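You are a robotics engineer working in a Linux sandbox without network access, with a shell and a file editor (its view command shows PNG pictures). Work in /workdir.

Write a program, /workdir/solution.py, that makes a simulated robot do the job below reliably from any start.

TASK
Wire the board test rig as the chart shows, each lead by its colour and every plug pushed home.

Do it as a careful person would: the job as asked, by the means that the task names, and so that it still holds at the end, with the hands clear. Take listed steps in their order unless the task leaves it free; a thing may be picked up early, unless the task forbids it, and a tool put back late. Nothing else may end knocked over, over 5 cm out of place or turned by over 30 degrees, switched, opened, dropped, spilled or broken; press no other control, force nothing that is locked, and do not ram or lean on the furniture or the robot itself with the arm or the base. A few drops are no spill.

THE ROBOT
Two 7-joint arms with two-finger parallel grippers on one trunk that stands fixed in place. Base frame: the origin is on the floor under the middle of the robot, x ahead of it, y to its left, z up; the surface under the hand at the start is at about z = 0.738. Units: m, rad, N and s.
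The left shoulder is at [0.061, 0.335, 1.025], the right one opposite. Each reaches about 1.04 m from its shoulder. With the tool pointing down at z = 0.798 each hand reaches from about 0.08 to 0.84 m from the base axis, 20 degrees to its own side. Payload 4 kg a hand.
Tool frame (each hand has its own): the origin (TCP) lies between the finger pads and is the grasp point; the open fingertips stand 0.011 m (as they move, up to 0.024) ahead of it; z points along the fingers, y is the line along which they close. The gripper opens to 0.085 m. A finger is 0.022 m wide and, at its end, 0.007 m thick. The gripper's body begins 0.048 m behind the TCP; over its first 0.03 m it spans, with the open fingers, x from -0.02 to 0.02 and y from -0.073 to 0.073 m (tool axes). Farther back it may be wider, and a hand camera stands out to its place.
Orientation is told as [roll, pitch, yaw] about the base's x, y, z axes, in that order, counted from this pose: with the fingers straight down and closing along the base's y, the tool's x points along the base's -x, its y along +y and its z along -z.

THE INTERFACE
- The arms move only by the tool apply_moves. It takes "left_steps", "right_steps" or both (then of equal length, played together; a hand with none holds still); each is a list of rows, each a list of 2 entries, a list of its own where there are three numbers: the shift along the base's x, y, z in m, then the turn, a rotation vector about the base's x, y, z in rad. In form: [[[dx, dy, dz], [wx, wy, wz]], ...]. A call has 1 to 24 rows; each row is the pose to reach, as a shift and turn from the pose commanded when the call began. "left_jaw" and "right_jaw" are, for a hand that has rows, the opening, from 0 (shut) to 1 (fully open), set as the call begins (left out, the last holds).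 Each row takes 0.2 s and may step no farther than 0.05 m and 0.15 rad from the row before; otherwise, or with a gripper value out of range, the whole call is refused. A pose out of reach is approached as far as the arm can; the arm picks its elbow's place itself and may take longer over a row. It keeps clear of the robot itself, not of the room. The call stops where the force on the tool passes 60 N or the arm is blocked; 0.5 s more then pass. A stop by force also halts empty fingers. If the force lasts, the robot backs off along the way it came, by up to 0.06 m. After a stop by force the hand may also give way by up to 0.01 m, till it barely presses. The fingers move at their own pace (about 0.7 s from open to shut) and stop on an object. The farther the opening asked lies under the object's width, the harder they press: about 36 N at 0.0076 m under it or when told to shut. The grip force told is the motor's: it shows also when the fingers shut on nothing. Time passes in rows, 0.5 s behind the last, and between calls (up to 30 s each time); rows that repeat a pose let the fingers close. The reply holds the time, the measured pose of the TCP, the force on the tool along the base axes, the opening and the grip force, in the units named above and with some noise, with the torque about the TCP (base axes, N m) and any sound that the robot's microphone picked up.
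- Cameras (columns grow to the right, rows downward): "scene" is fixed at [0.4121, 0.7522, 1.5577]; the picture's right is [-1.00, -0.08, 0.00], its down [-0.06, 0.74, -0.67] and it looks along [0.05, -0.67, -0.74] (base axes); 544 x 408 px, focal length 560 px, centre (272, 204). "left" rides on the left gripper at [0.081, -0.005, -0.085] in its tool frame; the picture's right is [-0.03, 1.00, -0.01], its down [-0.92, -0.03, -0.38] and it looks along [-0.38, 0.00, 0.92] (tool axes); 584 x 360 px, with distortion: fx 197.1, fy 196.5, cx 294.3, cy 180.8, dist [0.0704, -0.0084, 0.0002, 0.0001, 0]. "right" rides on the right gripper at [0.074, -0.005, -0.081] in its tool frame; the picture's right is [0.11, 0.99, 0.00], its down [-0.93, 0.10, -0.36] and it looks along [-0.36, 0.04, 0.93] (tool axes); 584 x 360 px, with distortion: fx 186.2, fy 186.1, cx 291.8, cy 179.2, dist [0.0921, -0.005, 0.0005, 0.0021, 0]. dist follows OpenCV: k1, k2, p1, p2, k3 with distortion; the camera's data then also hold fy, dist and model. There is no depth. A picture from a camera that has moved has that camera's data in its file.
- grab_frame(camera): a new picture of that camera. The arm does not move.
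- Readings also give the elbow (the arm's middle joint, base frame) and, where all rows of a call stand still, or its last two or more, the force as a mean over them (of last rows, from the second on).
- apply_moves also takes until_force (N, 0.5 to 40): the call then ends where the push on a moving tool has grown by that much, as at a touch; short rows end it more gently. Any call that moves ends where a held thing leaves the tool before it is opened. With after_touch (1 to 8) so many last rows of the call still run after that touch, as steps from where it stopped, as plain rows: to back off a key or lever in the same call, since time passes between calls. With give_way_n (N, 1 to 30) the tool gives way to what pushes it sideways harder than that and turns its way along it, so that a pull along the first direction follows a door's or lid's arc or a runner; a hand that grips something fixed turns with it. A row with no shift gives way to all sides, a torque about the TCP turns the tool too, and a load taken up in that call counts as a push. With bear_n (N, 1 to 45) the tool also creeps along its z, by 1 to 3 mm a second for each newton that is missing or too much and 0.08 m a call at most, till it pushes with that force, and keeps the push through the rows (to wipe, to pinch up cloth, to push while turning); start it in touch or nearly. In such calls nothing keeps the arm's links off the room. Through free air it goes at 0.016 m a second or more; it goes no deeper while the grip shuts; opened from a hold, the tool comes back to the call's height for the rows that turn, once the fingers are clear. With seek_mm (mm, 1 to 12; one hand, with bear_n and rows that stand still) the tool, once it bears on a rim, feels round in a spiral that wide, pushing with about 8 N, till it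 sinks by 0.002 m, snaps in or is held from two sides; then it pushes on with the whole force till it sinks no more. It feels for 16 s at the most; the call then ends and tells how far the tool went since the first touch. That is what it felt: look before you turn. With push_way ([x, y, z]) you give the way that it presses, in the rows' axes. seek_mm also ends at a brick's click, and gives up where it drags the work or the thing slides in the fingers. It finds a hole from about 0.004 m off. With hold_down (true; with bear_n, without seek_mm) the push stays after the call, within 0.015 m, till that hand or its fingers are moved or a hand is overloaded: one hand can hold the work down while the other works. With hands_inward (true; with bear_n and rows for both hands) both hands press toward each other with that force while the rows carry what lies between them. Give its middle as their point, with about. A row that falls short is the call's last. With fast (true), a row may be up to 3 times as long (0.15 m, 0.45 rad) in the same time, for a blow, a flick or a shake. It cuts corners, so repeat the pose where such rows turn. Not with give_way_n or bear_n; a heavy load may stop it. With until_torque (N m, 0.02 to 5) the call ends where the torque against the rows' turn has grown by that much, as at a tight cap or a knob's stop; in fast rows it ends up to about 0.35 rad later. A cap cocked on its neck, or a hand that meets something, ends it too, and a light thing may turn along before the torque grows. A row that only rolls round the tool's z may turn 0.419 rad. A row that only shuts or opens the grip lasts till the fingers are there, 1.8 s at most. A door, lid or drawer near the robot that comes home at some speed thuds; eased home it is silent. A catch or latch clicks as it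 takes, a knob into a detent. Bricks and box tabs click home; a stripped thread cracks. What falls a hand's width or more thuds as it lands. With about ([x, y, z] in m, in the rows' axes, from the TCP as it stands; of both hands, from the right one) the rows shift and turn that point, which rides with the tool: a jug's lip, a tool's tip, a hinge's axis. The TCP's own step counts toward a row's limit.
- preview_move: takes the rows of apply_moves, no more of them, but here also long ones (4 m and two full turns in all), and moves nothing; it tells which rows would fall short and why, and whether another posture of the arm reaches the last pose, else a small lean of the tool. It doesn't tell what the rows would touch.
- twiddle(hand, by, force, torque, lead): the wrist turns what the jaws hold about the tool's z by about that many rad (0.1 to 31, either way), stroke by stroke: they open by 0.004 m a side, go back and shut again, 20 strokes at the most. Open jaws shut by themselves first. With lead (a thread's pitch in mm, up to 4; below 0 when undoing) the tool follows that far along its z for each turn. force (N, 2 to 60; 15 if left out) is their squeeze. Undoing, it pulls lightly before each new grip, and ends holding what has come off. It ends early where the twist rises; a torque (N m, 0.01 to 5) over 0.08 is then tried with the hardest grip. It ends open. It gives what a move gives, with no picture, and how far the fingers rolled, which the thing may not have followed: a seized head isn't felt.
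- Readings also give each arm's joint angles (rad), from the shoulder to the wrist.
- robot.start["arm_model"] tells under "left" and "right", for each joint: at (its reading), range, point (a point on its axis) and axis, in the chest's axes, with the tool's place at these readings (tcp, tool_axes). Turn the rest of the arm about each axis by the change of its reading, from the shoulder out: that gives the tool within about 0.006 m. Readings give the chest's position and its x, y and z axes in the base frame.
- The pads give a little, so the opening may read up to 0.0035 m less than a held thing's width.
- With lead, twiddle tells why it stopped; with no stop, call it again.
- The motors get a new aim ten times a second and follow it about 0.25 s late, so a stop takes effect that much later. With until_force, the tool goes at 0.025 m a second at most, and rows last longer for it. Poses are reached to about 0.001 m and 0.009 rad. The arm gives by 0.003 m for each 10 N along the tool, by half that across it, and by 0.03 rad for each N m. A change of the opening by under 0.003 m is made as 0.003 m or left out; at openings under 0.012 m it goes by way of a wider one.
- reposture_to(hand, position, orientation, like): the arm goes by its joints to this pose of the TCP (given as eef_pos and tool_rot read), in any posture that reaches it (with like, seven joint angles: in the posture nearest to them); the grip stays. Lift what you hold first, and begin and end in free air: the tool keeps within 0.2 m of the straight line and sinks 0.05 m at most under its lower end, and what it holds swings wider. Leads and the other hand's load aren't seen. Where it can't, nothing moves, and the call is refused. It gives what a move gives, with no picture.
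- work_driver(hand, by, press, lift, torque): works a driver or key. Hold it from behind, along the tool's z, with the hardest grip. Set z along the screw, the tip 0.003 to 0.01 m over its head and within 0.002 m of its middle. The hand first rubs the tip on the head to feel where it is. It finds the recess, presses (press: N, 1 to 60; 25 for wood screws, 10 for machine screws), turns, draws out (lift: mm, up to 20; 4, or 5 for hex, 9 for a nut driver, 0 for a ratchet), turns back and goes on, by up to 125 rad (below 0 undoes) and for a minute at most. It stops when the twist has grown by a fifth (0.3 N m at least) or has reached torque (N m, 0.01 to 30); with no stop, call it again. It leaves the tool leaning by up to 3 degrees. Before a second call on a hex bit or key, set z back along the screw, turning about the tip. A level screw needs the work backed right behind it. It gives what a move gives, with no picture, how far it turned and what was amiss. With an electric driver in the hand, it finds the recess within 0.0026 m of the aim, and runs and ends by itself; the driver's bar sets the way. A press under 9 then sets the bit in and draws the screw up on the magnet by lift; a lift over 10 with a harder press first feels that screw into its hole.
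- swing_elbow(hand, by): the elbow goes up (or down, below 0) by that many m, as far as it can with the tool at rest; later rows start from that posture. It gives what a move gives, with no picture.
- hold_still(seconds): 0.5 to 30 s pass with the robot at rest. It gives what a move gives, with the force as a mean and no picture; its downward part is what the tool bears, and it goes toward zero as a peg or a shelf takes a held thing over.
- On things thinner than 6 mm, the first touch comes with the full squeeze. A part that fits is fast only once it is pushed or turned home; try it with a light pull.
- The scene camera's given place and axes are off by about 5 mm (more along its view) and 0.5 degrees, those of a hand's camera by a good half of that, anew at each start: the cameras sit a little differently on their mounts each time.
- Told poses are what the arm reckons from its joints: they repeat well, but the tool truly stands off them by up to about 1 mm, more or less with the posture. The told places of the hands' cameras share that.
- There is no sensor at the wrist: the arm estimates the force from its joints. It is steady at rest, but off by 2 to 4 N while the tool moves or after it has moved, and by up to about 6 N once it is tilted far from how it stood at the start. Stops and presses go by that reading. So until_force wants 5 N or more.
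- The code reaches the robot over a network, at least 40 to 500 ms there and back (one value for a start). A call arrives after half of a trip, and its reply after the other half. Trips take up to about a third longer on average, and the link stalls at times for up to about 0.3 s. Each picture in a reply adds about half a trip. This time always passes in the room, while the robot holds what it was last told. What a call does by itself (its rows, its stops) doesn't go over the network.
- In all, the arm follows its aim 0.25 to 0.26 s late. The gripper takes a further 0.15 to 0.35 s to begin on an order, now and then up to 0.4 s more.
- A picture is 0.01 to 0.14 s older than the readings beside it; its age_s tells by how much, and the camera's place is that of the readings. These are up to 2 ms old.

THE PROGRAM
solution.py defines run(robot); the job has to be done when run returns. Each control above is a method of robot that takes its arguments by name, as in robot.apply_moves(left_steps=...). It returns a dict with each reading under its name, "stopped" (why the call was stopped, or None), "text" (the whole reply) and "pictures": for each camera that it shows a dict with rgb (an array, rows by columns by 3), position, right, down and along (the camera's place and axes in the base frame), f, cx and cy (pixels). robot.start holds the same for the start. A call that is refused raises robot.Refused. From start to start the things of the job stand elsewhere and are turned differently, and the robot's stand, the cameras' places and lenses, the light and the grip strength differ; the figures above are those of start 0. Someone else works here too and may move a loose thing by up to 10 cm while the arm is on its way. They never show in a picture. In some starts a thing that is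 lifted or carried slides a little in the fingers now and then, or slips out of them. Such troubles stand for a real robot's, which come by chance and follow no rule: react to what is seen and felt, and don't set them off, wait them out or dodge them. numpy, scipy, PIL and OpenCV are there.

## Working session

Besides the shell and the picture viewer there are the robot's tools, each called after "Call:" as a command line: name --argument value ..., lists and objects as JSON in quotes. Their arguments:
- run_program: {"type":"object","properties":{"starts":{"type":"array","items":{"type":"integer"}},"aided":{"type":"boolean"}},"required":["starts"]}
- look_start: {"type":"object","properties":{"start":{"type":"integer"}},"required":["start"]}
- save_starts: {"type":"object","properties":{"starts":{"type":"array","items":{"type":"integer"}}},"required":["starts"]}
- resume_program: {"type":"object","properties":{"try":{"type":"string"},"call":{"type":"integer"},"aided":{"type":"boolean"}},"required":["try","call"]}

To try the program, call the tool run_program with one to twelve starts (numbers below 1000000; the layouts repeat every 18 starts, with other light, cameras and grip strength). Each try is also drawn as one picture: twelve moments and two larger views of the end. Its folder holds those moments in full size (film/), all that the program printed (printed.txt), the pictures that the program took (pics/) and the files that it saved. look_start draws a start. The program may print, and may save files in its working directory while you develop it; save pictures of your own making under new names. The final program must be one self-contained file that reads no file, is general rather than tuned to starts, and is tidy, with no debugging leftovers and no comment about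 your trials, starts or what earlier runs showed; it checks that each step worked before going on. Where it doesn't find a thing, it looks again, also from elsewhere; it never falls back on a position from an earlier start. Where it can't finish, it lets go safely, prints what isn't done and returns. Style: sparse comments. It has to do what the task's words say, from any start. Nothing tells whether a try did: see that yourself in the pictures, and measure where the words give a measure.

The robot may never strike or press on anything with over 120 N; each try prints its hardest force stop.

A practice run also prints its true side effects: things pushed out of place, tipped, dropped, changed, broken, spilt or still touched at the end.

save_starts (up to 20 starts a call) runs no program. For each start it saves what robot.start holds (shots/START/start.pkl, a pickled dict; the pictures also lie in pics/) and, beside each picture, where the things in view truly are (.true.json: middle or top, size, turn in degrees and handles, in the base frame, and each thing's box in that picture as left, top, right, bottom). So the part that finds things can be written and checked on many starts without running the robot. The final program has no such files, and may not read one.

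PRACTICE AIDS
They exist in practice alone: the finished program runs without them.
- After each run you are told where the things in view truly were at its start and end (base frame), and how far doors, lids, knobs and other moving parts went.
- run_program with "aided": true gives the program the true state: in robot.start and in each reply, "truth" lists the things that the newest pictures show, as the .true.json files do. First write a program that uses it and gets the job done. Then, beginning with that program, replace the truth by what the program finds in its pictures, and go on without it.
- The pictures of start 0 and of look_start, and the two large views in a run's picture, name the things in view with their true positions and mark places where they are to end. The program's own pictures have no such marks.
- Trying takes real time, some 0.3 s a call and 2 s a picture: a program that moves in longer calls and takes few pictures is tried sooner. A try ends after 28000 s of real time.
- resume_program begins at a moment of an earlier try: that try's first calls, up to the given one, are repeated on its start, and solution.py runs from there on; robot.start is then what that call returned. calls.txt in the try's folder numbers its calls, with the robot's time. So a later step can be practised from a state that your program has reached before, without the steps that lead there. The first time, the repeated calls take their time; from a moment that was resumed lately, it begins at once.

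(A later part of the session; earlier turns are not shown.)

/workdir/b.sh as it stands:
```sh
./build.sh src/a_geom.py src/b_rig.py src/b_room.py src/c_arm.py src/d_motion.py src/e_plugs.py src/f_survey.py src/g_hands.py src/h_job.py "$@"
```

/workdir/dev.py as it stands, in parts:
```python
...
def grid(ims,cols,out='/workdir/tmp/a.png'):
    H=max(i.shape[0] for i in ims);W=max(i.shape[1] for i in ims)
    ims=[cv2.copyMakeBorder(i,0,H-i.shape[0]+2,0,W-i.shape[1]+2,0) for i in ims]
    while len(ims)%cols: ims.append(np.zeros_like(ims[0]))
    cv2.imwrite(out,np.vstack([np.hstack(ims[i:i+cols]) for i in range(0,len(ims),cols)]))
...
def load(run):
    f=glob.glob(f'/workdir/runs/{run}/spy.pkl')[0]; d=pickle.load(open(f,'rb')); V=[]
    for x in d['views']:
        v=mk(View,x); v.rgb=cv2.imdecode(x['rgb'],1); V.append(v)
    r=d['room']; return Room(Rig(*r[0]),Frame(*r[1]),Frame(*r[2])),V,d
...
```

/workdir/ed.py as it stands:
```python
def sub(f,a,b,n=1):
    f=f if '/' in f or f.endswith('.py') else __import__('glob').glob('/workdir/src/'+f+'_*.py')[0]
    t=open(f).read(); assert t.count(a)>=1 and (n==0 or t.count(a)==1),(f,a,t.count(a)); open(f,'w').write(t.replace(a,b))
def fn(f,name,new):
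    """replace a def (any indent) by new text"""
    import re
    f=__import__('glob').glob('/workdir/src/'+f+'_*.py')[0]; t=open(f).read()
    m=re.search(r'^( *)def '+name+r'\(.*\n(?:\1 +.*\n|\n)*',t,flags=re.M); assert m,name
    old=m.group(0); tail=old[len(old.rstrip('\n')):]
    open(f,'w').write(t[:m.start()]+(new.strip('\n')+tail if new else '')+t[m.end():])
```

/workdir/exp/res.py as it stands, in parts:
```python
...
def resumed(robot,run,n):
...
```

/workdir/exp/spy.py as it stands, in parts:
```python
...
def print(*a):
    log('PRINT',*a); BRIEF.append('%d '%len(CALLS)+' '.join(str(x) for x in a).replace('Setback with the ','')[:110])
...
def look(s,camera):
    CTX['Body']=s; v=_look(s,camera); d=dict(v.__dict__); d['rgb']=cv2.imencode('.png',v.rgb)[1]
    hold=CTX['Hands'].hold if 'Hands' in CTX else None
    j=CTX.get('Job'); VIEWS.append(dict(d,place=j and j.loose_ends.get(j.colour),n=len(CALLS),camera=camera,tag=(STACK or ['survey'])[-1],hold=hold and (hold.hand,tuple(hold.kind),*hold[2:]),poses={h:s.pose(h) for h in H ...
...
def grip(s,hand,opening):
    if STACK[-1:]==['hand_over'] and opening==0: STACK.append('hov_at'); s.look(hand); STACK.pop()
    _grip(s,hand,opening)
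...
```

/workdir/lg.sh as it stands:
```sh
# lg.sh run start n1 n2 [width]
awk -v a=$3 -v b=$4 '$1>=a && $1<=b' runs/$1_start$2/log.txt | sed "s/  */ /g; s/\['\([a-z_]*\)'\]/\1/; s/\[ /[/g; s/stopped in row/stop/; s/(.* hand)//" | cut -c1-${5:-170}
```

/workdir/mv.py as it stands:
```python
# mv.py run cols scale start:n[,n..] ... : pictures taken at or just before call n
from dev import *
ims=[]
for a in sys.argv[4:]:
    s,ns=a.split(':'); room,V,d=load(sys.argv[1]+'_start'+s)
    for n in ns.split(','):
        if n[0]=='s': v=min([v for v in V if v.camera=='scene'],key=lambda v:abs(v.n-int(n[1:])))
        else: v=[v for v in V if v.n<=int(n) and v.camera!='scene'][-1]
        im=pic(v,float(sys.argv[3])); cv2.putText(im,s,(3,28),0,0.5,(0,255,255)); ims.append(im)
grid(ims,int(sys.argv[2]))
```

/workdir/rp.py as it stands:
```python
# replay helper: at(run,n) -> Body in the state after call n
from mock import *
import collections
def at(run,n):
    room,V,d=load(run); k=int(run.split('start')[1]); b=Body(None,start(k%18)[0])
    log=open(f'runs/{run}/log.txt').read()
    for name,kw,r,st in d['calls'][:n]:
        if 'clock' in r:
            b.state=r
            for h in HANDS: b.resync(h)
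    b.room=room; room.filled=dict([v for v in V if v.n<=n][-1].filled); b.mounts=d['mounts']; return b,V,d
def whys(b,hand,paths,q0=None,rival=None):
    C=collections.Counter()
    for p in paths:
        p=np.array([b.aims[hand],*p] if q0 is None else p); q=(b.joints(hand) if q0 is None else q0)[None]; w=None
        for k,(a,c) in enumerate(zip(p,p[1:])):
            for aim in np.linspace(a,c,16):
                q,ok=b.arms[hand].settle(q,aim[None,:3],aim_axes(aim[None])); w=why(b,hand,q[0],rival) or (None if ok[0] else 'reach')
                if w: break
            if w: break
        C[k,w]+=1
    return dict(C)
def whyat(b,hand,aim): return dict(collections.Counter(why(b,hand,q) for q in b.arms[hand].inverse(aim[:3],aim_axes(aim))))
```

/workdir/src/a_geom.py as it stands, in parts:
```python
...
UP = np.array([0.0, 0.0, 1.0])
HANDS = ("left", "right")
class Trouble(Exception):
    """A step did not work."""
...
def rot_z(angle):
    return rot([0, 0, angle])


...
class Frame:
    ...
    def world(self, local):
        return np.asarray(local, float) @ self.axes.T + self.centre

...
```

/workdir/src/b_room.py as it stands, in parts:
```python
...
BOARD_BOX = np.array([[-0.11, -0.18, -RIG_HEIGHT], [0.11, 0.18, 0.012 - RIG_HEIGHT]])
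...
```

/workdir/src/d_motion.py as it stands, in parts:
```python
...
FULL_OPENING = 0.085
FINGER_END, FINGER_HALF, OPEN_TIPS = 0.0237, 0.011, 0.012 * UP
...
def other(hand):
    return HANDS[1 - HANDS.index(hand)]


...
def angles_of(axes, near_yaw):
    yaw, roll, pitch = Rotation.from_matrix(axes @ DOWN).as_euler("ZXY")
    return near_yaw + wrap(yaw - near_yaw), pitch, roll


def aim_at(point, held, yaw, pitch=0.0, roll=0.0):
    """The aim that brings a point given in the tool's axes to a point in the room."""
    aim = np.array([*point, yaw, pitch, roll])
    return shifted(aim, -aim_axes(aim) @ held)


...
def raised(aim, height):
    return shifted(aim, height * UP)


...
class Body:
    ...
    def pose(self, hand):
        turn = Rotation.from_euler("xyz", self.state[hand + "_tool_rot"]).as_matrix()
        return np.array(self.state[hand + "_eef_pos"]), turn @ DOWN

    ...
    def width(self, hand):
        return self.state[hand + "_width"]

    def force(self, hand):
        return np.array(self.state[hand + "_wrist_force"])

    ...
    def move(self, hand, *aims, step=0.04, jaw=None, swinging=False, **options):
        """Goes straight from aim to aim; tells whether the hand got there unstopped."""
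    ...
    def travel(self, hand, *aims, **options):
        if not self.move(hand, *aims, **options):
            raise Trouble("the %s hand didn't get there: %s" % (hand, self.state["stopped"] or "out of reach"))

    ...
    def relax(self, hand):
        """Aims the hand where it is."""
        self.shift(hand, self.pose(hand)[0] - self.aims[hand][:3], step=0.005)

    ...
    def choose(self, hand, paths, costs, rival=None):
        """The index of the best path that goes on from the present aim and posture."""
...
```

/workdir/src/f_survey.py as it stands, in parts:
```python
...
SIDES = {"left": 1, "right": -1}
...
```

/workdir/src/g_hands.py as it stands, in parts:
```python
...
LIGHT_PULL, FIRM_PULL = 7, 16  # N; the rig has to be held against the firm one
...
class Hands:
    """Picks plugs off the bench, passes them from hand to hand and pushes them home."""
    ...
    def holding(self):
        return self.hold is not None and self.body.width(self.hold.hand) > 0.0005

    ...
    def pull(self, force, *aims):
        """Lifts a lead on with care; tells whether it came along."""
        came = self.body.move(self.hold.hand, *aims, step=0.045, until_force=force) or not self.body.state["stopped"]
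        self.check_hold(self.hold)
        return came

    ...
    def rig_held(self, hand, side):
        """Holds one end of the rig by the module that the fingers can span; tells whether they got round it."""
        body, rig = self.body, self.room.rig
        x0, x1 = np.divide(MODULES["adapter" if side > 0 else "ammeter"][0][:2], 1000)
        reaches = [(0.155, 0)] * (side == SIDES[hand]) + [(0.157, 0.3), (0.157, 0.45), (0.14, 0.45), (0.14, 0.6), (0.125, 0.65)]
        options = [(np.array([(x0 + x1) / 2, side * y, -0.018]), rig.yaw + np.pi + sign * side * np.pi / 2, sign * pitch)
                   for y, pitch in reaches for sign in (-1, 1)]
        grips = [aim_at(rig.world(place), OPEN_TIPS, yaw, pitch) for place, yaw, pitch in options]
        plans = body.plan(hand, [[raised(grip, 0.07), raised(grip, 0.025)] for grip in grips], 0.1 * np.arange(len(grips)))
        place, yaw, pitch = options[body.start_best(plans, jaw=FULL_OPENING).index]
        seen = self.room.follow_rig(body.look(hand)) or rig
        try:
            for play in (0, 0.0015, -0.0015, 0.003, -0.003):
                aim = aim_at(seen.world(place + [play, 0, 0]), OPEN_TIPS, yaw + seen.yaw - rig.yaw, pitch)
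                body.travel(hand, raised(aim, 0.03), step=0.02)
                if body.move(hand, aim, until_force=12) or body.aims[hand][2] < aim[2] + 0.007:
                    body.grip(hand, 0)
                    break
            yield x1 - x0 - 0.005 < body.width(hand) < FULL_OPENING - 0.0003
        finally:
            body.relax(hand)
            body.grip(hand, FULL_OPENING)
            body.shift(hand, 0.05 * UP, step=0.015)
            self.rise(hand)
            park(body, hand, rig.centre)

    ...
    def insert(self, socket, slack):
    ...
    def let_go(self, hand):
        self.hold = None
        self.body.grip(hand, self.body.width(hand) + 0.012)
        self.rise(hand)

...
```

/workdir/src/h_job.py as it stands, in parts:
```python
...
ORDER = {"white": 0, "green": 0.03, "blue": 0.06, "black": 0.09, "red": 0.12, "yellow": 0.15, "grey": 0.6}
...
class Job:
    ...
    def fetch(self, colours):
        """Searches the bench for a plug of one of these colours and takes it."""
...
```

```bash
cd /workdir; python3 ev.py '038*' | fold -w 240; python3 tb.py 038 | head -5
```

```text
038_start72: 44:free_lead*2 312:rig[-2.7  0.5] 1.0 340:rigNone None*3 

038_start73: 74:whie/NOSEAT@push_home 178:drag*4 285:unplug 290:pop 302:whie/RELAY@leave_plug 421:rigNone None*2 467:drag 

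038_start74: 100:whie/NOSEAT@push_home 123:whie/badhold@hand_over 309:drag*2 419:free_lead 446:rigNone None 472:rig[-3.5  2.3] 1.0 

038_start77: 74:whie/NOSEAT@push_home 212:gren/NOSEAT@push_home 276:whie/DROP@insert 408:whie/noway@pick*2 456:rigNone None 461:reach@leave_plug 482:rigNone None 500:free_lead 526:rigNone None 552:rig[-1.2  1.7] 1.0 573:free_lead 576:rigNon
e None*2 

038_start81: 342:rigNone None 387:free_lead 403:step_rig 405:rig[-4.3  8.9] 3.0 417:grey/foot@step_rig 423:rig[12.5 -4. ] -3.5 433:free_lead 449:step_rig 451:rig[-6.5  9.6] 4.0 463:grey/foot@step_rig 469:rig[12.7 -5.2] -4.0 479:free_lead 49
5:step_rig 497:rig[-5.7  8.8] 3.0 509:grey/foot@step_rig 515:rig[13.9 -5.2] -3.5 525:free_lead 541:step_rig 543:rig[-6.7 10.1] 3.5 555:grey/foot@step_rig 561:rig[13.9 -6.4] -4.0 571:free_lead 587:step_rig 589:rig[-5.9  9.6] 3.5 601:grey/foo
t@step_rig 607:rig[13.4 -3.8] -3.0 617:free_lead 633:step_rig 635:rig[-5.7  9.3] 3.0 643:BLOCKED@step_rig 647:grey/foot@step_rig 653:rig[12.3 -1.9] -2.5 663:free_lead 679:step_rig 681:rig[-5.1  9. ] 3.5 689:BLOCKED@step_rig 693:grey/foot@st
ep_rig 699:rig[12.2  0.5] -2.5 710:free_lead 726:step_rig 728:rig[-5.4  7.2] 2.5 740:grey/foot@step_rig 746:rig[14.6 -1.9] -3.0 751:grey/NOTDONE@clear_hands 

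038_start83: 114:free_lead 254:rig[-3.7  2. ] 1.0 377:rigNone None*2 424:drag 439:free_lead 467:rigNone None*2 

038_start84: 321:drag 365:whie/NOSEAT@push_home 430:rigNone None 456:drag 

038_start85: 101:blue/badhold@pull 245:rigNone None 291:free_lead 317:rig[-3.3  1.1] 1.0 435:rigNone None*2 

none [0.+0.j] 39.0
out [1.+8.j] 38.0
hand [-9.-0.j -4.-2.j] 37.0
hand+side [-8.-3.j -5.+3.j  2.-6.j] 37.0
all [-21.+24.j -13. +7.j  -9. -2.j   0. -3.j  11.-16.j] 35.0
```

```bash
cd /workdir && bash lg.sh 038 81 380 417 130 | grep -v "pull \["; python3 mv.py 038 3 0.9 81:383,405,s417,429,705,s740
```

```text
381 1032s take_plug 
381 1032s close_view left grey/barrel10 [0.6336 0.1592 0.7408] hd121 s0.87 
383 1039s pick left grey/barrel10 [0.634 0.1586 0.7408] hd119 s0.91 0.024 
386 1045s pick left [0.6269 0.1718 0.7606] F [0.2 0.5 -1.5] w 0.0099 
387 1050s pull left [0.6842 0.1445 0.8268] F [0.4 -2.9 -3.2] w 0.0096 stop 11 : the force on the tool changed by as much as was as
387 1050s free_lead [0.6264 0.1722 0.7602 5.222 0. 0. ]
390 1058s rig [0.4 -0.4] 0.0 
393 1065s free_lead right [0.6503 0.0217 0.7803] F [1.8 -1.1 1.6] w 0.084 
394 1067s free_lead right [0.6487 0.0241 0.7811] F [6.3 3.8 -15.4] w 0.084 
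395 1081s pull left [0.6683 0.2595 0.995 ] F [-0.2 -2.2 -6.3] w 0.0099 stop 10 : the force on the tool changed by as much as was a
403 1100s step_rig left [0.0326 -0.0232 0. ]
405 1104s rig [-4.3 8.9] 3.0 MOVED 
408 1110s step_rig left [0.6417 0.0394 0.7795] F [-0.2 -0.9 -0.6] w 0.084 
409 1114s step_rig left [0.6491 0.0324 0.7806] F [-13.1 10.3 -8.8] w 0.084 
410 1118s step_rig left [0.6639 0.0205 0.78 ] F [-26. 14.5 15.2] w 0.0848 
413 1122s step_rig left [0.6707 0.0195 0.8484] F [0.9 0.1 9.6] w 0.0853 
417 1127s PRINT Setback with the grey lead: its cord ran round a foot of the rig.
417 1127s clear_hands
```

View /workdir/tmp/a.png

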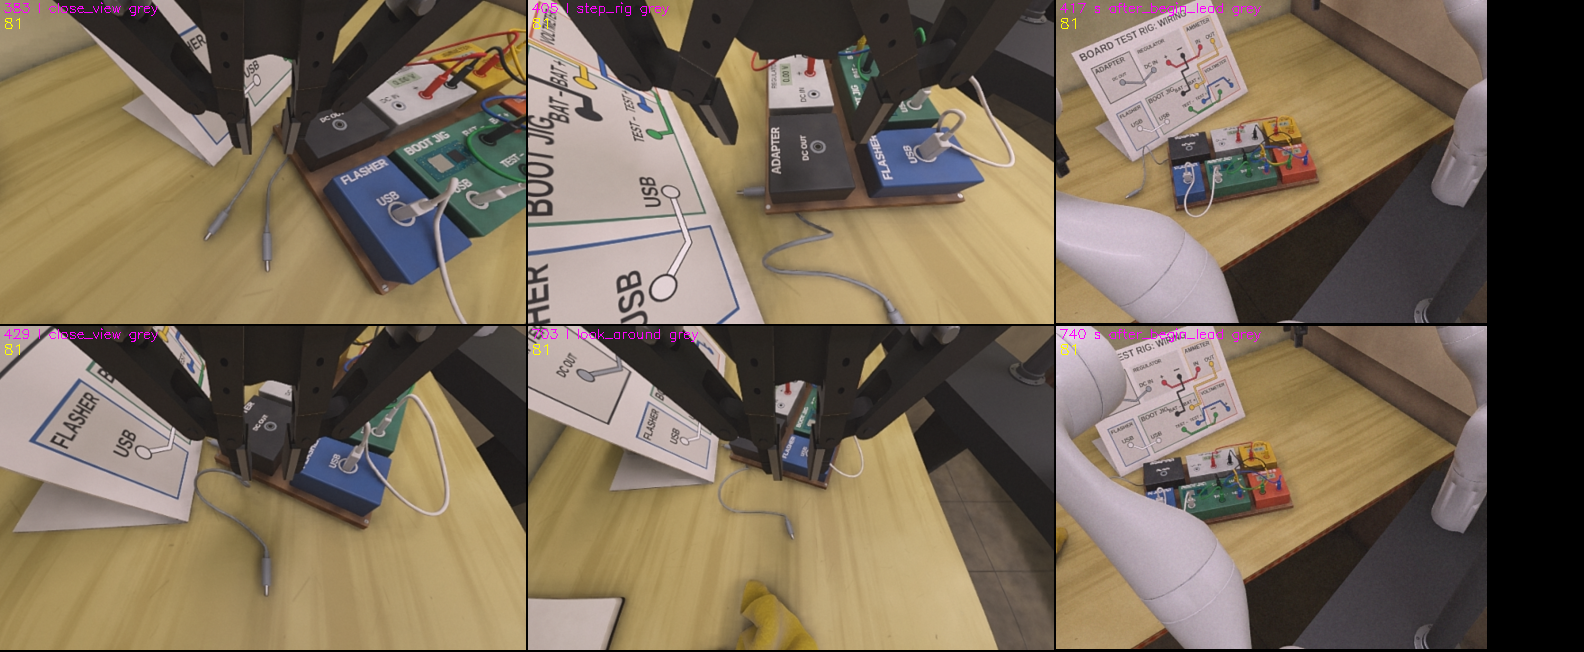

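```bash
cd /workdir && cat > ft.py <<'E'
# ft.py run n1 n2 : both hands' pose/force/torque
from dev import *
room,V,d=load(sys.argv[1])
for i,(name,kw,r,st) in enumerate(d['calls']):
    if int(sys.argv[2])<=i+1<=int(sys.argv[3]) and 'clock' in r:
        print(i+1,'%.0fs'%r['clock'],st[0][:6] if st else '',kw.get('until_force',''),*['%s %s F%s T%s w%.1f'%(h[0],(np.array(r[h+'_eef_pos'])*1000).round().astype(int).tolist(),np.round(r[h+'_wrist_force']).astype(int).tolist(),np.round(r[h+'_wrist_torque'],1).tolist(),r[h+'_width']*1000) for h in HANDS],(r['stopped'] or '')[:22])
E
python3 ft.py 038_start81 393 396; python3 ft.py 038_start81 408 410; ls -d runs/031*; grep -n "free_lead \[" runs/031_start45/log.txt runs/037_start70/log.txt | cut -c1-120; python3 ft.py 037_start70 466 469
```

```text
393 1065s free_l  l [628, 174, 774] F[-1, -2, 0] T[0.2, -0.2, -0.1] w9.6 r [650, 22, 780] F[2, -1, 2] T[-0.1, -0.0, 0.0] w84.0 
394 1067s free_l  l [628, 174, 773] F[-2, -2, -1] T[0.2, -0.3, -0.0] w9.6 r [649, 24, 781] F[6, 4, -15] T[-1.0, -0.7, -0.4] w84.0 
395 1081s pull 16 l [668, 260, 995] F[0, -2, -6] T[-0.3, -0.1, -0.1] w9.9 r [642, 32, 787] F[4, 3, -5] T[0.5, 0.4, 0.5] w84.0 stopped in row 10 (lef
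396 1082s free_l  l [668, 260, 996] F[0, -2, -6] T[-0.3, -0.1, -0.0] w9.9 r [641, 33, 787] F[1, 4, -5] T[0.2, -0.1, -0.1] w84.0 
408 1110s step_r  l [642, 39, 780] F[0, -1, -1] T[-0.1, -0.3, 0.1] w84.0 r [620, -480, 1006] F[1, 0, 1] T[0.0, 0.1, -0.1] w85.3 
409 1114s step_r  l [649, 32, 781] F[-13, 10, -9] T[-1.0, -1.1, -1.1] w84.0 r [620, -480, 1006] F[1, 0, 1] T[-0.0, 0.1, -0.1] w85.3 
410 1118s step_r  l [664, 20, 780] F[-26, 14, 15] T[-0.1, 0.2, -1.5] w84.8 r [619, -480, 1006] F[0, 0, 0] T[0.0, 0.1, -0.1] w85.3 
runs/031_start45
runs/031_start52
runs/031_start45/log.txt:33:101 260s    free_lead [0.6272 0.1716 0.7604 5.2268 0.     0.    ]
runs/037_start70/log.txt:113:271 683s    free_lead [0.3874 0.2619 0.7712 5.2436 0.     0.    ]
runs/037_start70/log.txt:136:321 805s    free_lead [0.3669 0.2498 0.7712 6.0221 0.     0.    ]
runs/037_start70/log.txt:197:446 1112s    free_lead [0.6335 0.3834 0.7712 4.7908 0.     0.    ]
runs/037_start70/log.txt:223:493 1206s    free_lead [0.6334 0.3944 0.7712 4.8521 0.     0.    ]
466 1150s step_r 12 l [600, 245, 790] F[0, 1, 2] T[-0.2, 0.0, 0.1] w84.8 r [500, -320, 1017] F[1, 0, 0] T[0.1, 0.3, -0.2] w85.1 
467 1152s step_r  l [600, 245, 790] F[2, 2, 1] T[-0.1, 0.0, 0.1] w84.2 r [500, -320, 1017] F[1, 0, -1] T[0.2, 0.3, -0.2] w85.1 
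468 1156s step_r  l [579, 244, 812] F[6, 4, -22] T[0.2, 0.2, 1.4] w84.2 r [500, -320, 1017] F[1, 0, 0] T[0.2, 0.4, -0.1] w85.1 
469 1160s step_r  l [565, 247, 792] F[1, 16, 0] T[-0.3, 0.4, 2.0] w84.5 r [500, -319, 1017] F[1, 0, 0] T[0.1, 0.4, -0.2] w85.1 
```

```bash
cd /workdir && cat exp/res.py; ls exp; cat $(ls -t exp/e*.py | head -1); sed -n 378,384p runs/038_start81/calls.txt; bash lg.sh 037 70 434 446 100; python3 ft.py 037_start70 452 455
```

```text
# resume harness: rebuilds Body/Room from a spy.pkl
import pickle
def resumed(robot,run,n):
    d=pickle.load(open(f'/workdir/runs/{run}/spy.pkl','rb')); k=int(run.split('start')[1])
    st=pickle.load(open(f'/workdir/shots/{k%18}/start.pkl','rb')); b=Body(robot,st); b.state=robot.start; b.mounts=d['mounts']; V=[]
    for x in d['views']:
        v=object.__new__(View); v.__dict__.update(x); v.rgb=cv2.imdecode(x['rgb'],1); V.append(v)
    for h in HANDS:
        b.aims[h][3]=GIVING_YAW[h]; b.resync(h); v=[v for v in V if v.camera==h][-1]; b.eyes[h]=(v.pos-v.tool[0])@v.tool[1]
    rig=Rig(*[v for v in V if v.tag!='survey' and v.rig][0].rig)
    cl=[corrected(v,d['mounts'][v.camera]) for v in V if v.tag=='survey' and v.camera!='scene'][:-1]
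    cl=[v for v in cl if len(find_rings(v,rig,0.004))>=4 and v.width<0.03]
    last=[v for v in V if v.n>=n][0]
    room=b.room=Room(Rig(*last.rig),Frame(*d['room'][1]),Frame(*d['room'][2])); room.filled=dict(last.filled); b.heard='snap'*len(room.filled)
    room.pale,room.rig_top=pale_tint(cl,rig),RigTop(cl,rig)
    return b
base.py
dbg.py
e1.py
e2.py
e3.py
e4.py
e5.py
e6.py
e7.py
ho.py
only.py
res.py
spy.py
def run(robot):
    b=resumed(robot,'031_start52',170); rig=b.room.rig; hand='left'
    def P(t): print(t,(b.pose(hand)[0]*1000).round(0),b.force(hand),b.width(hand),(b.state['stopped'] or '')[15:50])
    grips=[aim_at(rig.world([0.059,0.155,-0.02]),OPEN_TIPS,rig.yaw+np.pi+s*np.pi/2) for s in (1,-1)]
    aim=grips[b.start_best(b.plan(hand,[[raised(g,0.07),raised(g,0.025)] for g in grips],[0,0]),jaw=0.085).index]
    for play in (0,0.0015,-0.0015):
        a=shifted(aim,play*rig.axes[:,0]); b.travel(hand,raised(a,0.03),step=0.02)
        if b.move(hand,a,until_force=12) or b.aims[hand][2]<a[2]+0.007: break
    b.grip(hand,0); P('grip'); robot.grab_frame(camera='scene')
    for k in range(4):
        b.move(hand,raised(b.aims[hand],b.pose(hand)[0][2]+0.025-b.aims[hand][2]),step=0.005); P('up')
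        if b.pose(hand)[0][2]>a[2]+0.012: break
    robot.grab_frame(camera='scene')
    b.shift(hand,-0.04*rig.axes[:,0],step=0.005); P('step'); robot.grab_frame(camera='scene')
378 1028.7 s apply_moves
379 1029.0 s grab_frame
380 1032.0 s apply_moves
381 1032.3 s grab_frame
382 1038.8 s apply_moves
383 1039.1 s grab_frame
384 1041.6 s apply_moves
436 1092s begin_lead
436 1092s look_around
440 1099s take 
442 1105s pick left grey/barrel10 [0.6347 0.3679 0.7518] hd94 s0.90 0.024 
445 1110s pick left [0.6336 0.3831 0.7706] F [-0.3 0.9 2.3] w 0.0096 
445 1110s pull [0.6335 0.3834 0.8012 4.7908 0. 0. ] [0.6303 0.3508 0.8198 4.904 0.7 0. ] [0.5895 0.5
446 1112s pull left [0.6336 0.3787 0.7936] F [-0.3 -2.6 0.4] w 0.0096 stop 2 : the force on the tool
446 1112s free_lead [0.6335 0.3834 0.7712 4.7908 0. 0. ]
452 1125s free_l  l [634, 383, 785] F[1, -4, 0] T[0.1, -0.0, 0.1] w9.6 r [621, 206, 788] F[2, 1, -2] T[0.4, -0.0, 0.1] w84.2 
453 1126s free_l  l [634, 383, 784] F[1, -4, 0] T[0.1, -0.0, 0.1] w9.6 r [621, 206, 789] F[10, 5, -13] T[0.5, -0.5, 0.2] w84.2 
454 1129s pull 16 l [625, 390, 819] F[1, -1, 1] T[0.0, 0.1, 0.1] w9.6 r [612, 209, 789] F[1, 1, -6] T[0.2, 0.4, 0.4] w84.2 stopped in row 3 (left
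455 1130s free_l  l [625, 389, 819] F[1, -1, 2] T[0.0, 0.1, 0.1] w9.6 r [612, 209, 789] F[0, 1, -5] T[0.2, 0.3, -0.2] w84.2 
```

```bash
cd /workdir && cat > exp/e8.py <<'E'
def free_lead(self, grip):
    body, hold, rig, back = self.body, self.hold, self.room.rig, (raised(grip, 0.04), raised(grip, 0.013))
    local, helper = rig.local(grip[:3]), other(hold.hand)
    def P(t,h=helper): print(t,(body.pose(h)[0]*1000).round(0),np.round(angles_of(body.pose(h)[1],0),2),body.force(h),body.state[h+'_wrist_torque'],body.width(h),(body.state['stopped'] or '')[15:50])
    edge, outward = rig.world(np.clip(local, *BOARD_BOX)), rig.axes[:, 1] * SIDES[hold.hand]
    outs = [aim_at(edge + 0.27 * (np.cos(slope) * rot_z(turn) @ outward + np.sin(slope) * UP), hold.nose, grip[3], pitch)
            for slope, turn, pitch in product((0.5, 0.9), (0, -0.5, 0.5), (0.4, 0))]
    costs, lifts = self.lifts(hold, grip, None, [(0.05 * i, [back[0], out]) for i, out in enumerate(outs)])
    body.travel(hold.hand, *back, step=0.015)
    with self.rig_held(helper, SIDES[hold.hand]) as gripped:
        lift = lifts[body.choose(hold.hand, [lift[:4] for lift in lifts], np.array(costs))]
        start=body.aims[helper]; P('grip %s %s'%(gripped,local.round(3)))
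        for t in (0,0.05,0.1,0.15):
            body.move(helper, start+[*(0.003*outward[:2]),0.022,0,0,-t*rot_z(start[3])[:,0]@rig.axes[:,1]],step=0.005); P(t)
        body.look('scene')
        came = self.pull(FIRM_PULL, *lift[:4]); P(came); P('',hold.hand); body.look('scene')
        body.move(helper,start,step=0.005); P('down')
Hands.free_lead=free_lead
def run(robot):
    b=resumed(robot,*(('038_start81',380) if robot.start['clock']<1050 else ('037_start70',439)))
    j=Job(b,{c:['DC OUT','DC IN'] for c in ORDER}); print(j.fetch(['grey'])); b.look('scene')
E
sed -n 437,441p runs/037_start70/calls.txt; bash b.sh exp/res.py exp/e8.py
```

```text
437 1094.6 s apply_moves
438 1094.8 s grab_frame
439 1099.3 s apply_moves
440 1099.4 s grab_frame
441 1104.7 s apply_moves
```

Call:
resume_program --try "038_start81" --call 380

```text
start 81: the program ran to its end; ended at 1114 s after 30 calls; force stops 0; side effects: rig grey lead b is still touched; picture: runs/039_start81/film.png
truly, at the start (base frame, m): grey test lead middle [0.679, 0.065, 0.738]; grey barrel plug middle [0.632, 0.163, 0.74], turned 28.0 degrees; grey barrel plug middle [0.695, 0.17, 0.74], turned 177.0 degrees; red test lead middle [0.449, 0.2, 0.738]; red banana plug middle [0.48, 0.273, 0.74], turned 157.0 degrees; red banana plug middle [0.444, 0.312, 0.74], turned -31.0 degrees; yellow test lead middle [0.531, 0.217, 0.738]; yellow banana plug middle [0.552, 0.336, 0.74], turned -40.0 degrees; yellow banana plug middle [0.595, 0.288, 0.74], turned -45.0 degrees; black test lead middle [0.381, -0.313, 0.739]; black banana plug middle [0.49, -0.32, 0.74], turned -103.0 degrees; black banana plug middle [0.481, -0.359, 0.74], turned 114.0 degrees; blue test lead middle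 [0.283, -0.336, 0.739]; blue banana plug middle [0.384, -0.367, 0.74], turned 110.0 degrees; blue banana plug middle [0.334, -0.453, 0.74], turned 40.0 degrees; green test lead middle [0.376, -0.362, 0.739]
truly, at the end (base frame, m): grey test lead middle [0.608, 0.148, 1.026]; grey barrel plug middle [0.603, 0.147, 0.84], turned 81.0 degrees; grey barrel plug middle [0.602, 0.201, 1.159], turned -89.0 degrees; red test lead middle [0.544, -0.162, 0.803]; red banana plug middle [0.484, -0.178, 0.79], turned -16.0 degrees; red banana plug middle [0.542, -0.095, 0.79], turned 95.0 degrees; yellow test lead middle [0.439, -0.142, 0.81]; yellow banana plug middle [0.451, -0.085, 0.79], turned 125.0 degrees; yellow banana plug middle [0.46, -0.212, 0.79], turned -14.0 degrees; black test lead middle [0.454, -0.109, 0.823]; black banana plug middle [0.476, -0.049, 0.796], turned 136.0 degrees; black banana plug middle [0.517, -0.131, 0.79], turned 118.0 degrees; blue test lead middle [0.426, -0.099, 0.806]; blue banana plug middle [0.36, -0.143, 0.79], turned -83.0 degrees; blue banana plug middle [0.416, -0.061, 0.79], turned 15.0 degrees; green test lead middle [0.444, -0.047, 0.809]
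grip True [ 0.005  0.308 -0.026] [650.  22. 780.] [ 0.95 -0.3  -0.  ] [-0.3 -2.7  1.5] [0.39, -0.48, -0.12] 0.084 
0 [649.  24. 781.] [ 0.96 -0.28  0.  ] [ 3.5 -0.1 -8.7] [-0.09, -0.9, -0.04] 0.084 
0.05 [648.  25. 782.] [ 0.96 -0.28 -0.01] [  9.7   2.1 -19.6] [0.83, 0.6, 0.27] 0.084 
0.1 [647.  25. 784.] [ 0.96 -0.28 -0.04] [  7.6   1.3 -16.2] [1.54, 1.17, -0.04] 0.084 
0.15 [646.  26. 788.] [ 0.95 -0.29 -0.09] [  5.5   3.9 -16.2] [0.85, 1.23, -0.3] 0.0845 
True [647.  25. 785.] [ 0.95 -0.29 -0.09] [  5.7   3.  -15.8] [0.91, 1.35, -0.1] 0.0848 
 [ 602.  219. 1173.] [-1.57 -0.4  -0.  ] [-1.7  0.  -0.6] [0.04, -0.43, -0.05] 0.0096 
down [648.  25. 784.] [ 0.96 -0.3  -0.02] [-5.4 -1.4  4.5] [-0.44, -0.41, -0.09] 0.084 
True
```

Call:
resume_program --try "037_start70" --call 439

```text
start 70: the program ran to its end; ended at 1171 s after 31 calls; force stops 0; side effects: rig grey lead b is still touched; picture: runs/040_start70/film.png
truly, at the start (base frame, m): grey test lead middle [0.62, 0.265, 0.749]; grey barrel plug middle [0.596, 0.37, 0.751], turned 5.0 degrees; grey barrel plug middle [0.635, 0.37, 0.751], turned -178.0 degrees; red test lead middle [0.374, 0.283, 0.749]; red banana plug middle [0.337, 0.386, 0.751], turned 11.0 degrees; red banana plug middle [0.377, 0.394, 0.751], turned -169.0 degrees; yellow test lead middle [0.461, 0.17, 0.748]; yellow banana plug middle [0.393, 0.257, 0.751], turned 25.0 degrees; yellow banana plug middle [0.429, 0.276, 0.751], turned -147.0 degrees; black test lead middle [0.548, -0.229, 0.749]; black banana plug middle [0.645, -0.177, 0.751], turned -76.0 degrees; black banana plug middle [0.654, -0.216, 0.751], turned 105.0 degrees; blue test lead middle [0.673, -0.344, 0.75]; blue banana plug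 middle [0.77, -0.285, 0.751], turned 140.0 degrees; blue banana plug middle [0.74, -0.281, 0.751], turned 133.0 degrees; green test lead middle [0.495, -0.375, 0.749]
truly, at the end (base frame, m): grey test lead middle [0.482, 0.285, 1.01]; grey barrel plug middle [0.476, 0.285, 0.823], turned 82.0 degrees; grey barrel plug middle [0.475, 0.338, 1.165], turned 89.0 degrees; red test lead middle [0.685, 0.037, 0.817]; red banana plug middle [0.636, 0.086, 0.801], turned 38.0 degrees; red banana plug middle [0.668, -0.01, 0.801], turned -2.0 degrees; yellow test lead middle [0.616, -0.043, 0.848]; yellow banana plug middle [0.681, -0.05, 0.801], turned 19.0 degrees; yellow banana plug middle [0.574, 0.019, 0.801], turned 122.0 degrees; black test lead middle [0.601, 0.049, 0.834]; black banana plug middle [0.56, 0.061, 0.801], turned 170.0 degrees; black banana plug middle [0.65, 0.044, 0.801], turned 144.0 degrees; blue test lead middle [0.529, -0.052, 0.817]; blue banana plug middle [0.565, -0.088, 0.801], turned 133.0 degrees; blue banana plug middle [0.534, 0.006, 0.801], turned -21.0 degrees; green test lead middle [0.552, -0.005, 0.813]
grip True [ 0.125  0.282 -0.026] [621. 206. 788.] [-1.27  0.65  0.  ] [ 0.6  0.8 -1.6] [0.13, 0.19, 0.21] 0.0842 
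0 [621. 206. 789.] [-1.27  0.65  0.  ] [  8.4   4.1 -14.9] [0.73, -0.36, 0.26] 0.0842 
0.05 [618. 207. 789.] [-1.26  0.64  0.02] [ 10.2   9.2 -17.4] [0.08, 0.7, 0.38] 0.0842 
0.1 [615. 207. 790.] [-1.26  0.64  0.03] [ 10.7   9.  -14.6] [-0.39, 1.65, 0.21] 0.0842 
0.15 [615. 207. 793.] [-1.26  0.64  0.06] [ 10.2   8.2 -15.1] [-0.44, 2.58, 0.26] 0.0845 
True [614. 207. 790.] [-1.26  0.65  0.06] [  9.8  10.6 -17.5] [0.05, 2.1, -0.16] 0.0848 
 [ 476.  351. 1187.] [-1.57  0.    0.  ] [ 0.3  0.3 -0.6] [-0.09, 0.11, -0.06] 0.0096 
down [614. 208. 788.] [-1.26  0.65  0.01] [-7.8 -3.4 -4. ] [0.08, 0.42, 0.66] 0.0842 
True
```

```bash
cd /workdir; ls runs/039_start81 runs/039_start81/pics runs/039_start81/film | head -60 | tr '\n' ' '; tail -3 runs/039_start81/calls.txt; grep -n "BAT -" runs/038_start81/log.txt | grep -v rig | cut -c1-100; python3 ph.py '038_start81' all | cut -c1-200 | head -20
```

```text
runs/039_start81: calls.txt film film.png pics printed.txt solution.py  runs/039_start81/film: 00_0s.png 01_32s.png 02_95s.png 03_134s.png 04_204s.png 05_281s.png 06_403s.png 07_509s.png 08_709s.png 09_890s.png 10_1102s.png 11_1114s.png  runs/039_start81/pics: 430_left.json 430_left.png 432_right.json 432_right.png 434_left.json 434_left.png 441_right.json 441_right.png 449_scene.json 449_scene.png 451_scene.json 451_scene.png 458_scene.json 458_scene.png 408 1110.1 s apply_moves
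409 1113.9 s apply_moves
410 1114.2 s grab_frame
165:360 988s  hand_over BAT - [-0.072  -0.0348  0.11  ]
167:368 1008s  insert BAT - [-0.072  -0.0348  0.11  ]
171:372 1018s  leave_plug BAT -
81/52 JIG USB 
    55 p0.00: S28(-0.6 0.0 5.0 F3,-2,7 w12) B45(-1.2 0.5 -3.5 F6,0,27 w12 SNAP)
81/80 FLASHER USB 
    83 p0.00: S28(-0.2 -0.2 6.4 F1,1,10 w9) B45(0.0 -0.2 -0.3 F5,2,25 w9 SNAP)
81/113 AMMETER IN 
    116 p0.00: S28(-0.0 0.2 0.0 F0,-1,1 w10 SNAP)
81/139 REGULATOR + 
    142 p0.00: S28(-0.1 0.5 0.3 F0,1,0 w10 SNAP)
81/168 TEST - 
    171 p0.00: S28(0.5 0.2 0.5 F3,1,3 w10 SNAP)
81/195 VOLTMETER - 
    198 p0.00: S28(0.2 -0.5 0.6 F1,-1,1 w10 SNAP)
81/225 AMMETER OUT 
    228 p0.00: S28(-0.0 0.1 -0.5 F-1,-1,0 w10 SNAP)
81/251 BAT + 
    254 p0.00: S28(-0.8 0.9 0.6 F1,0,0 w10 SNAP)
81/280 TEST + 
    283 p0.00: S28(-0.7 0.1 0.0 F1,1,-1 w10 SNAP)
81/307 VOLTMETER + 
    310 p0.00: S28(2.1 -0.3 -0.3 F1,-1,2 w10 SNAP)
```

```bash
cd /workdir && cat > tmp/t.py <<'E'
import sys; sys.path.insert(0,'/workdir')
from dev import *
ims=[]
for f in ('441_right','449_scene','451_scene','458_scene'):
    im=cv2.imread(f'runs/039_start81/pics/{f}.png')
    ims.append(im[::-1,::-1][:,90:490] if 'right' in f else cv2.resize(im[70:250,110:310],None,fx=2,fy=2,interpolation=cv2.INTER_CUBIC))
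grid(ims,4)
E
python3 tmp/t.py
```

```text
(no output)
```

View /workdir/tmp/a.png

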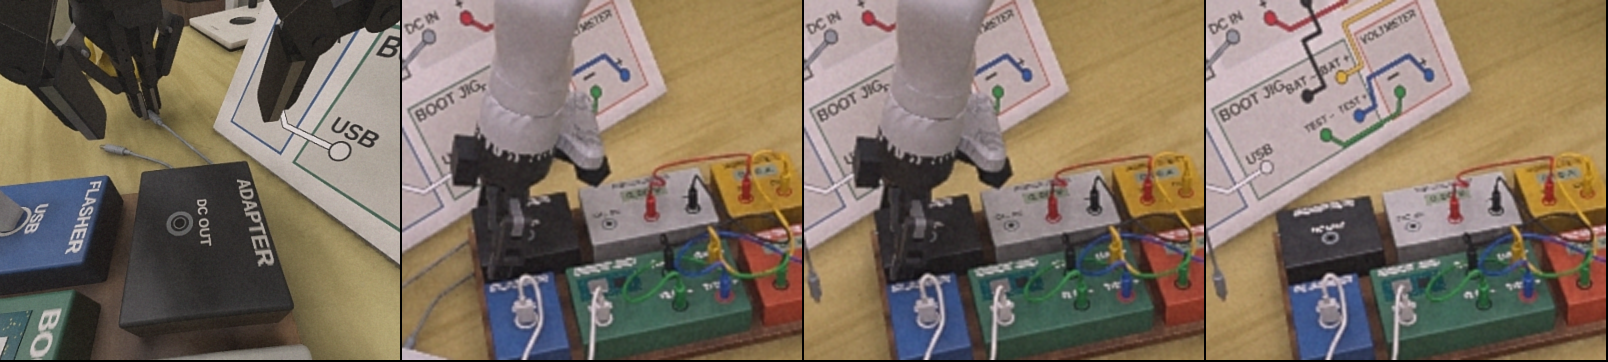

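```bash
cd /workdir && cat > tmp/t.py <<'E'
import sys; sys.path.insert(0,'/workdir')
from dev import *
room,V,d=load('038_start81'); v=min([v for v in V if v.camera=='scene'],key=lambda v:abs(v.n-377)); print(v.n)
ims=[v.rgb[...,::-1]]+[cv2.imread(f'runs/039_start81/pics/{f}.png') for f in ('449_scene','458_scene')]
grid([cv2.resize(im[170:230,220:280],None,fx=5,fy=5,interpolation=cv2.INTER_CUBIC) for im in ims],3)
E
python3 tmp/t.py
```

```text
377
```

View /workdir/tmp/a.png

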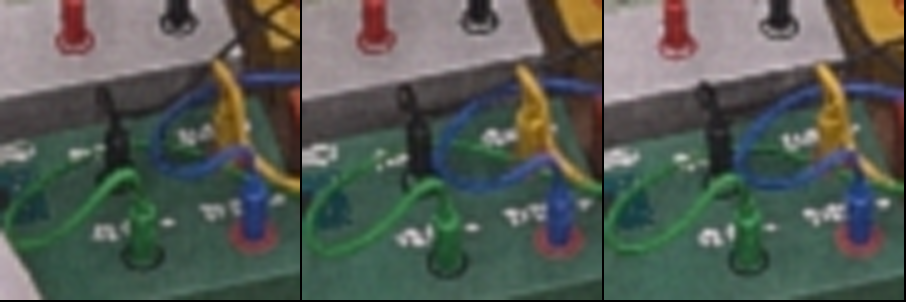

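```bash
cd /workdir && cat > tmp/e.py <<'E'
from ed import *
fn('g','free_lead','''    def free_lead(self, grip):
        """Draws out a lead that is caught under the board while the other hand tilts the rig, or else lays its plug back."""
        body, hold, rig, back = self.body, self.hold, self.room.rig, (raised(grip, 0.04), raised(grip, 0.013))
        edge, outward = rig.world(np.clip(rig.local(grip[:3]), *BOARD_BOX)), rig.axes[:, 1] * SIDES[hold.hand]
        outs = [aim_at(edge + 0.27 * (np.cos(slope) * rot_z(turn) @ outward + np.sin(slope) * UP), hold.nose, grip[3], pitch)
                for slope, turn, pitch in product((0.5, 0.9), (0, -0.5, 0.5), (0.4, 0))]
        costs, lifts = self.lifts(hold, grip, None, [(0.05 * i, [back[0], out]) for i, out in enumerate(outs)])
        helper = other(hold.hand)
        try:
            body.travel(hold.hand, *back, step=0.015)
            with self.rig_held(helper, SIDES[hold.hand]) as gripped:
                lift, start = lifts[body.choose(hold.hand, [lift[:4] for lift in lifts], np.array(costs))], body.aims[helper]
                for tilt in np.array([-0.15, 0.15]) * (rot_z(start[3])[:, 0] @ rig.axes[:, 1]):
                    heave = [*0.003 * outward[:2], 0.022, 0, 0, tilt] if gripped else [0, 0, -0.018, 0, 0, 0]
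                    body.move(helper, *np.linspace(body.aims[helper], start + heave, 8))
                    if self.pull(FIRM_PULL, *lift[:4]):
                        return
            raise Trouble("its cord is caught under the rig")
        except Trouble:
            if self.holding():
                body.move(hold.hand, *back, step=0.015)
            self.let_go(hold.hand)
            raise
''')
fn('g','step_rig','')
sub('g','[(0.155, 0)] * (side == SIDES[hand]) + [(0.157, 0.3), (0.157, 0.45), (0.14, 0.45), (0.14, 0.6), (0.125, 0.65)]','(0.157, 0.3), (0.157, 0.45), (0.14, 0.45), (0.14, 0.6), (0.125, 0.65)')
sub('g','''        try:
            for play in (0, 0.0015, -0.0015, 0.003, -0.003):
                aim = aim_at(seen.world(place + [play, 0, 0]), OPEN_TIPS, yaw + seen.yaw - rig.yaw, pitch)
                body.travel(hand, raised(aim, 0.03), step=0.02)
                if body.move(hand, aim, until_force=12) or body.aims[hand][2] < aim[2] + 0.007:
                    body.grip(hand, 0)
                    break
            yield x1 - x0 - 0.005 < body.width(hand) < FULL_OPENING - 0.0003
        finally:
            body.relax(hand)
''','''        for play in (0, 0.0015, -0.0015, 0.003, -0.003):
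            aim = aim_at(seen.world(place + [play, 0, 0]), OPEN_TIPS, yaw + seen.yaw - rig.yaw, pitch)
            body.travel(hand, raised(aim, 0.03), step=0.02)
            if body.move(hand, aim, until_force=12) or body.aims[hand][2] < aim[2] + 0.007:
                body.grip(hand, 0)
                break
        start = body.aims[hand]
        try:
            yield x1 - x0 - 0.005 < body.width(hand) < FULL_OPENING - 0.0003
        finally:
            body.move(hand, [*body.pose(hand)[0][:2], *start[2:]], step=0.004)
''')
E
PYTHONPATH=. python3 tmp/e.py; python3 ph.py '038*' all | grep -A3 -E "USB" | grep -v "^--" | awk '/USB/{p=1} /^[0-9]+\/[0-9]+ /&&!/USB/{p=0} p' | sed 's/  */ /g' | cut -c1-150; python3 ph.py '038_start77' | grep -A3 -v USB | grep -A3 -E "^77/2[01]"
```

```text
72/70 JIG USB 
 74 p0.00: S28(0.8 -0.6 3.2 F-5,-0,6 w12) B45(1.4 -0.9 -4.5 F-6,3,30 w12 SNAP)
72/100 FLASHER USB 
 103 p0.00: S28(0.0 -0.1 -6.9 F-1,-1,-1 w16 SNAP)
73/52 FLASHER USB 
 55 p0.00: S28(0.3 -1.2 -0.7 F2,-1,4 w16) B45(-0.3 -3.1 -9.6 F1,-4,28 w16) 
 61 p0.00: S34(2.6 -0.2 -8.3 F-1,2,6 w16) B45(3.2 -0.7 -9.5 F8,-3,44 w16) 
 68 p0.00: S40(-0.1 -3.5 -8.0 F4,0,9 w16) B45(-0.6 -4.3 -9.6 F5,-4,41 w16)
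73/241 FLASHER USB 
 244 p0.00: S28(-0.5 0.0 1.3 F1,0,7 w9) B45(-1.1 0.1 -1.8 F6,-3,29 w9 SNAP)
73/293 FLASHER USB 
 296 p0.00: S28(0.1 0.5 -0.5 F-1,-1,-1 w9 SNAP)
73/326 JIG USB 
 329 p0.00: S28(0.3 -0.5 4.2 F0,2,8 w12) B45(0.0 -0.3 -1.8 F2,5,28 w12 SNAP)
74/54 FLASHER USB 
 58 p0.00: S28(0.4 -0.3 -1.6 F-0,-1,0 w16 SNAP)
74/81 JIG USB 
 84 p0.00: S28(0.1 -0.7 5.9 F3,0,8 w12) 
 89 p0.00: S34(-0.9 -0.0 5.9 F6,-3,7 w12) 
 94 p0.00: S40(-5.4 1.9 4.7 F4,-5,12 w12) B45(-7.3 0.8 2.1 F5,3,31 w12)
74/151 JIG USB 
 154 p0.00: S28(-0.2 -0.5 6.2 F2,3,9 w7) 
 159 p0.00: S34(-2.8 -0.6 0.0 F0,1,2 w7 SNAP)
77/52 JIG USB 
 56 p0.00: S28(0.4 -0.5 3.7 F-2,-2,9 w12) B45(3.1 -0.3 -0.4 F-2,4,35 w12) 
 63 p0.00: S34(6.1 -0.1 0.6 F-0,0,0 w12) B45(8.4 0.0 -2.2 F-2,5,39 w12) 
 69 p0.00: S40(9.1 -1.4 -2.1 F-1,1,4 w12) B45(11.5 -1.7 -6.5 F-2,3,37 w12)
77/274 JIG USB
77/602 FLASHER USB 
 605 p0.00: S28(0.5 0.2 -3.1 F-0,0,1 w9 SNAP)
77/628 JIG USB 
 632 p0.00: S28(0.7 0.3 0.5 F-3,-3,9 w12) B45(1.0 0.4 -5.7 F-6,-5,30 w12 SNAP)
81/52 JIG USB 
 55 p0.00: S28(-0.6 0.0 5.0 F3,-2,7 w12) B45(-1.2 0.5 -3.5 F6,0,27 w12 SNAP)
81/80 FLASHER USB 
 83 p0.00: S28(-0.2 -0.2 6.4 F1,1,10 w9) B45(0.0 -0.2 -0.3 F5,2,25 w9 SNAP)
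83/59 JIG USB 
 63 p0.00: S28(0.4 0.1 3.8 F0,1,10 w12) B45(0.6 -0.5 -2.1 F-3,-0,33 w12 SNAP)
83/88 FLASHER USB 
 91 p0.00: S28(1.1 0.1 4.2 F-1,4,8 w16) B45(1.0 0.1 -0.9 F1,9,26 w16 SNAP)
84/347 JIG USB 
 350 p0.00: S28(-0.1 -0.4 5.7 F-0,-1,7 w12) 
 355 p0.00: S34(-0.8 0.4 5.5 F1,-4,8 w12) 
 360 p0.00: S40(-4.6 -1.1 3.9 F1,0,6 w12) B45(-7.8 -0.2 -0.2 F2,-3,40 w12)
84/399 FLASHER USB 
 402 p0.00: S28(-0.6 0.1 7.3 F0,-1,6 w9) B45(1.3 -0.1 -1.4 F5,-3,24 w9 SNAP)
84/428 JIG USB 
 431 p0.00: S28(-0.1 -0.7 4.1 F-1,3,6 w12) B45(-0.6 -0.3 -2.3 F1,9,29 w12 SNAP)
85/53 JIG USB 
 56 p0.00: S28(0.1 -0.0 3.8 F5,-0,10 w12) B45(-0.6 0.4 -2.0 F5,-0,31 w12 SNAP)
85/81 FLASHER USB 
 84 p0.00: S28(-0.3 0.0 -2.6 F1,-0,2 w16 SNAP)
```

```bash
cd /workdir && cat ih.py | head -30; bash lg.sh 038 77 186 212 150 | grep -v "rig "; bash lg.sh 038 77 272 276 170
```

```text
# ih.py run cols half scale start:n,n.. : zoom on the held plug in own camera's pictures at or before call n
from dev import *
ims=[]; n,s=int(sys.argv[3]),int(sys.argv[4])
for a in sys.argv[5:]:
    st,ns=a.split(':'); room,V,d=load(sys.argv[1]+'_start'+st)
    for m in ns.split(','):
        tag='hov_at' if m[0]=='h' else 'insert'
        v=[v for v in V if v.n<=int(m.lstrip('h')) and v.tag==tag][-1]
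        h,k,nose,lean=v.hold[:4]; k=Kind(*k); p,R=v.poses[h]; ax=np.array([-np.sin(lean),0,np.cos(lean)])
        pts=v.project(np.array([p+R@(nose+t*ax) for t in (-k.body,0,k.pin)])); c=pts[1].round().astype(int)
        im=cv2.resize(cv2.getRectSubPix(v.rgb,(2*n+1,2*n+1),(float(c[0]),float(c[1])))[...,::-1],None,fx=s,fy=s,interpolation=cv2.INTER_CUBIC)
        im=(255*(im/255.)**0.7).astype(np.uint8)
        for q in pts: cv2.circle(im,tuple(((q-c+n+.5)*s).astype(int)),2,(255,0,255),-1)
        im=im[::-1,::-1].copy(); cv2.putText(im,'%s %d %s'%(st,v.n,v.colour),(2,10),0,0.4,(0,255,255)); ims.append(im)
grid(ims,int(sys.argv[2]))
188 503s hand_over left [0.4808 -0.0006 1.0064] F [1.2 0.6 0.3] w 0.0101 
190 506s hand_over right [0.4942 -0.1262 0.9858] F [-4. -4.6 -4.5] w 0.0296 
191 510s insert TEST - [-0.0792 -0.0114 0.11 ]
194 515s push_home [0.4358 0.0454 0.823 4.0917 0. 0. ] 
195 523s push_home left [0.4366 0.0418 0.8164] F [0.9 0.6 0.9] w 0.0091 {'bear_n': 28, 'seek_mm': 4} the left tool went since the first touch: [0.0003
196 524s push_home left [0.438 0.0415 0.8125] F [-5.9 7.8 39.7] w 0.0091 {'bear_n': 45}
198 526s insert left [0.4352 0.0438 0.8177] F [0.3 0.7 -0.3] w 0.0091 stop 1 : the held thing left the tool; the commanded pose is now the measured on
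200 532s push_home [0.4358 0.0454 0.823 4.0917 0. 0. ] 
201 550s push_home left [0.4366 0.0528 0.8125] F [-4.8 -2.1 8.1] w 0.0101 {'bear_n': 34, 'seek_mm': 6} the left tool went since the first touch: [0.00
203 553s push_home left [0.4384 0.0545 0.812 ] F [-3.9 3.3 38.2] w 0.0097 {'bear_n': 45}
207 562s push_home [0.4358 0.0454 0.823 4.0917 0. 0. ] 
208 580s push_home left [0.4356 0.0523 0.8122] F [-3.6 -1.6 8. ] w 0.0101 {'bear_n': 40, 'seek_mm': 8} the left tool went since the first touch: [0.00
210 583s push_home left [0.4372 0.0548 0.8128] F [-0.6 0.8 1.5] w 0.0097 {'bear_n': 45} stop 4 : the force on the tool passed its limit at 60 N (the r
212 586s PRINT Setback with the green lead: the plug didn't go into TEST -.
212 586s lay_aside
272 738s lay_out 
273 742s lay_out right [0.5531 0.3747 1.1937] F [-5.8 -4.9 -0.8] w 0.0116 
274 744s insert JIG USB [0.0169 0.0363 0.035 ]
275 746s insert right [0.4592 0.198 0.9036] F [-2.3 -2.7 -0.4] w 0.0116 stop 10 : the held thing left the tool; the commanded pose is now the measured one
276 746s PRINT Setback with the white lead: the right hand didn't get there: stop 10 : the held thing left the tool; the commanded pose is now the measured one.
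276 746s lay_aside
276 746s put_down 0.4
```

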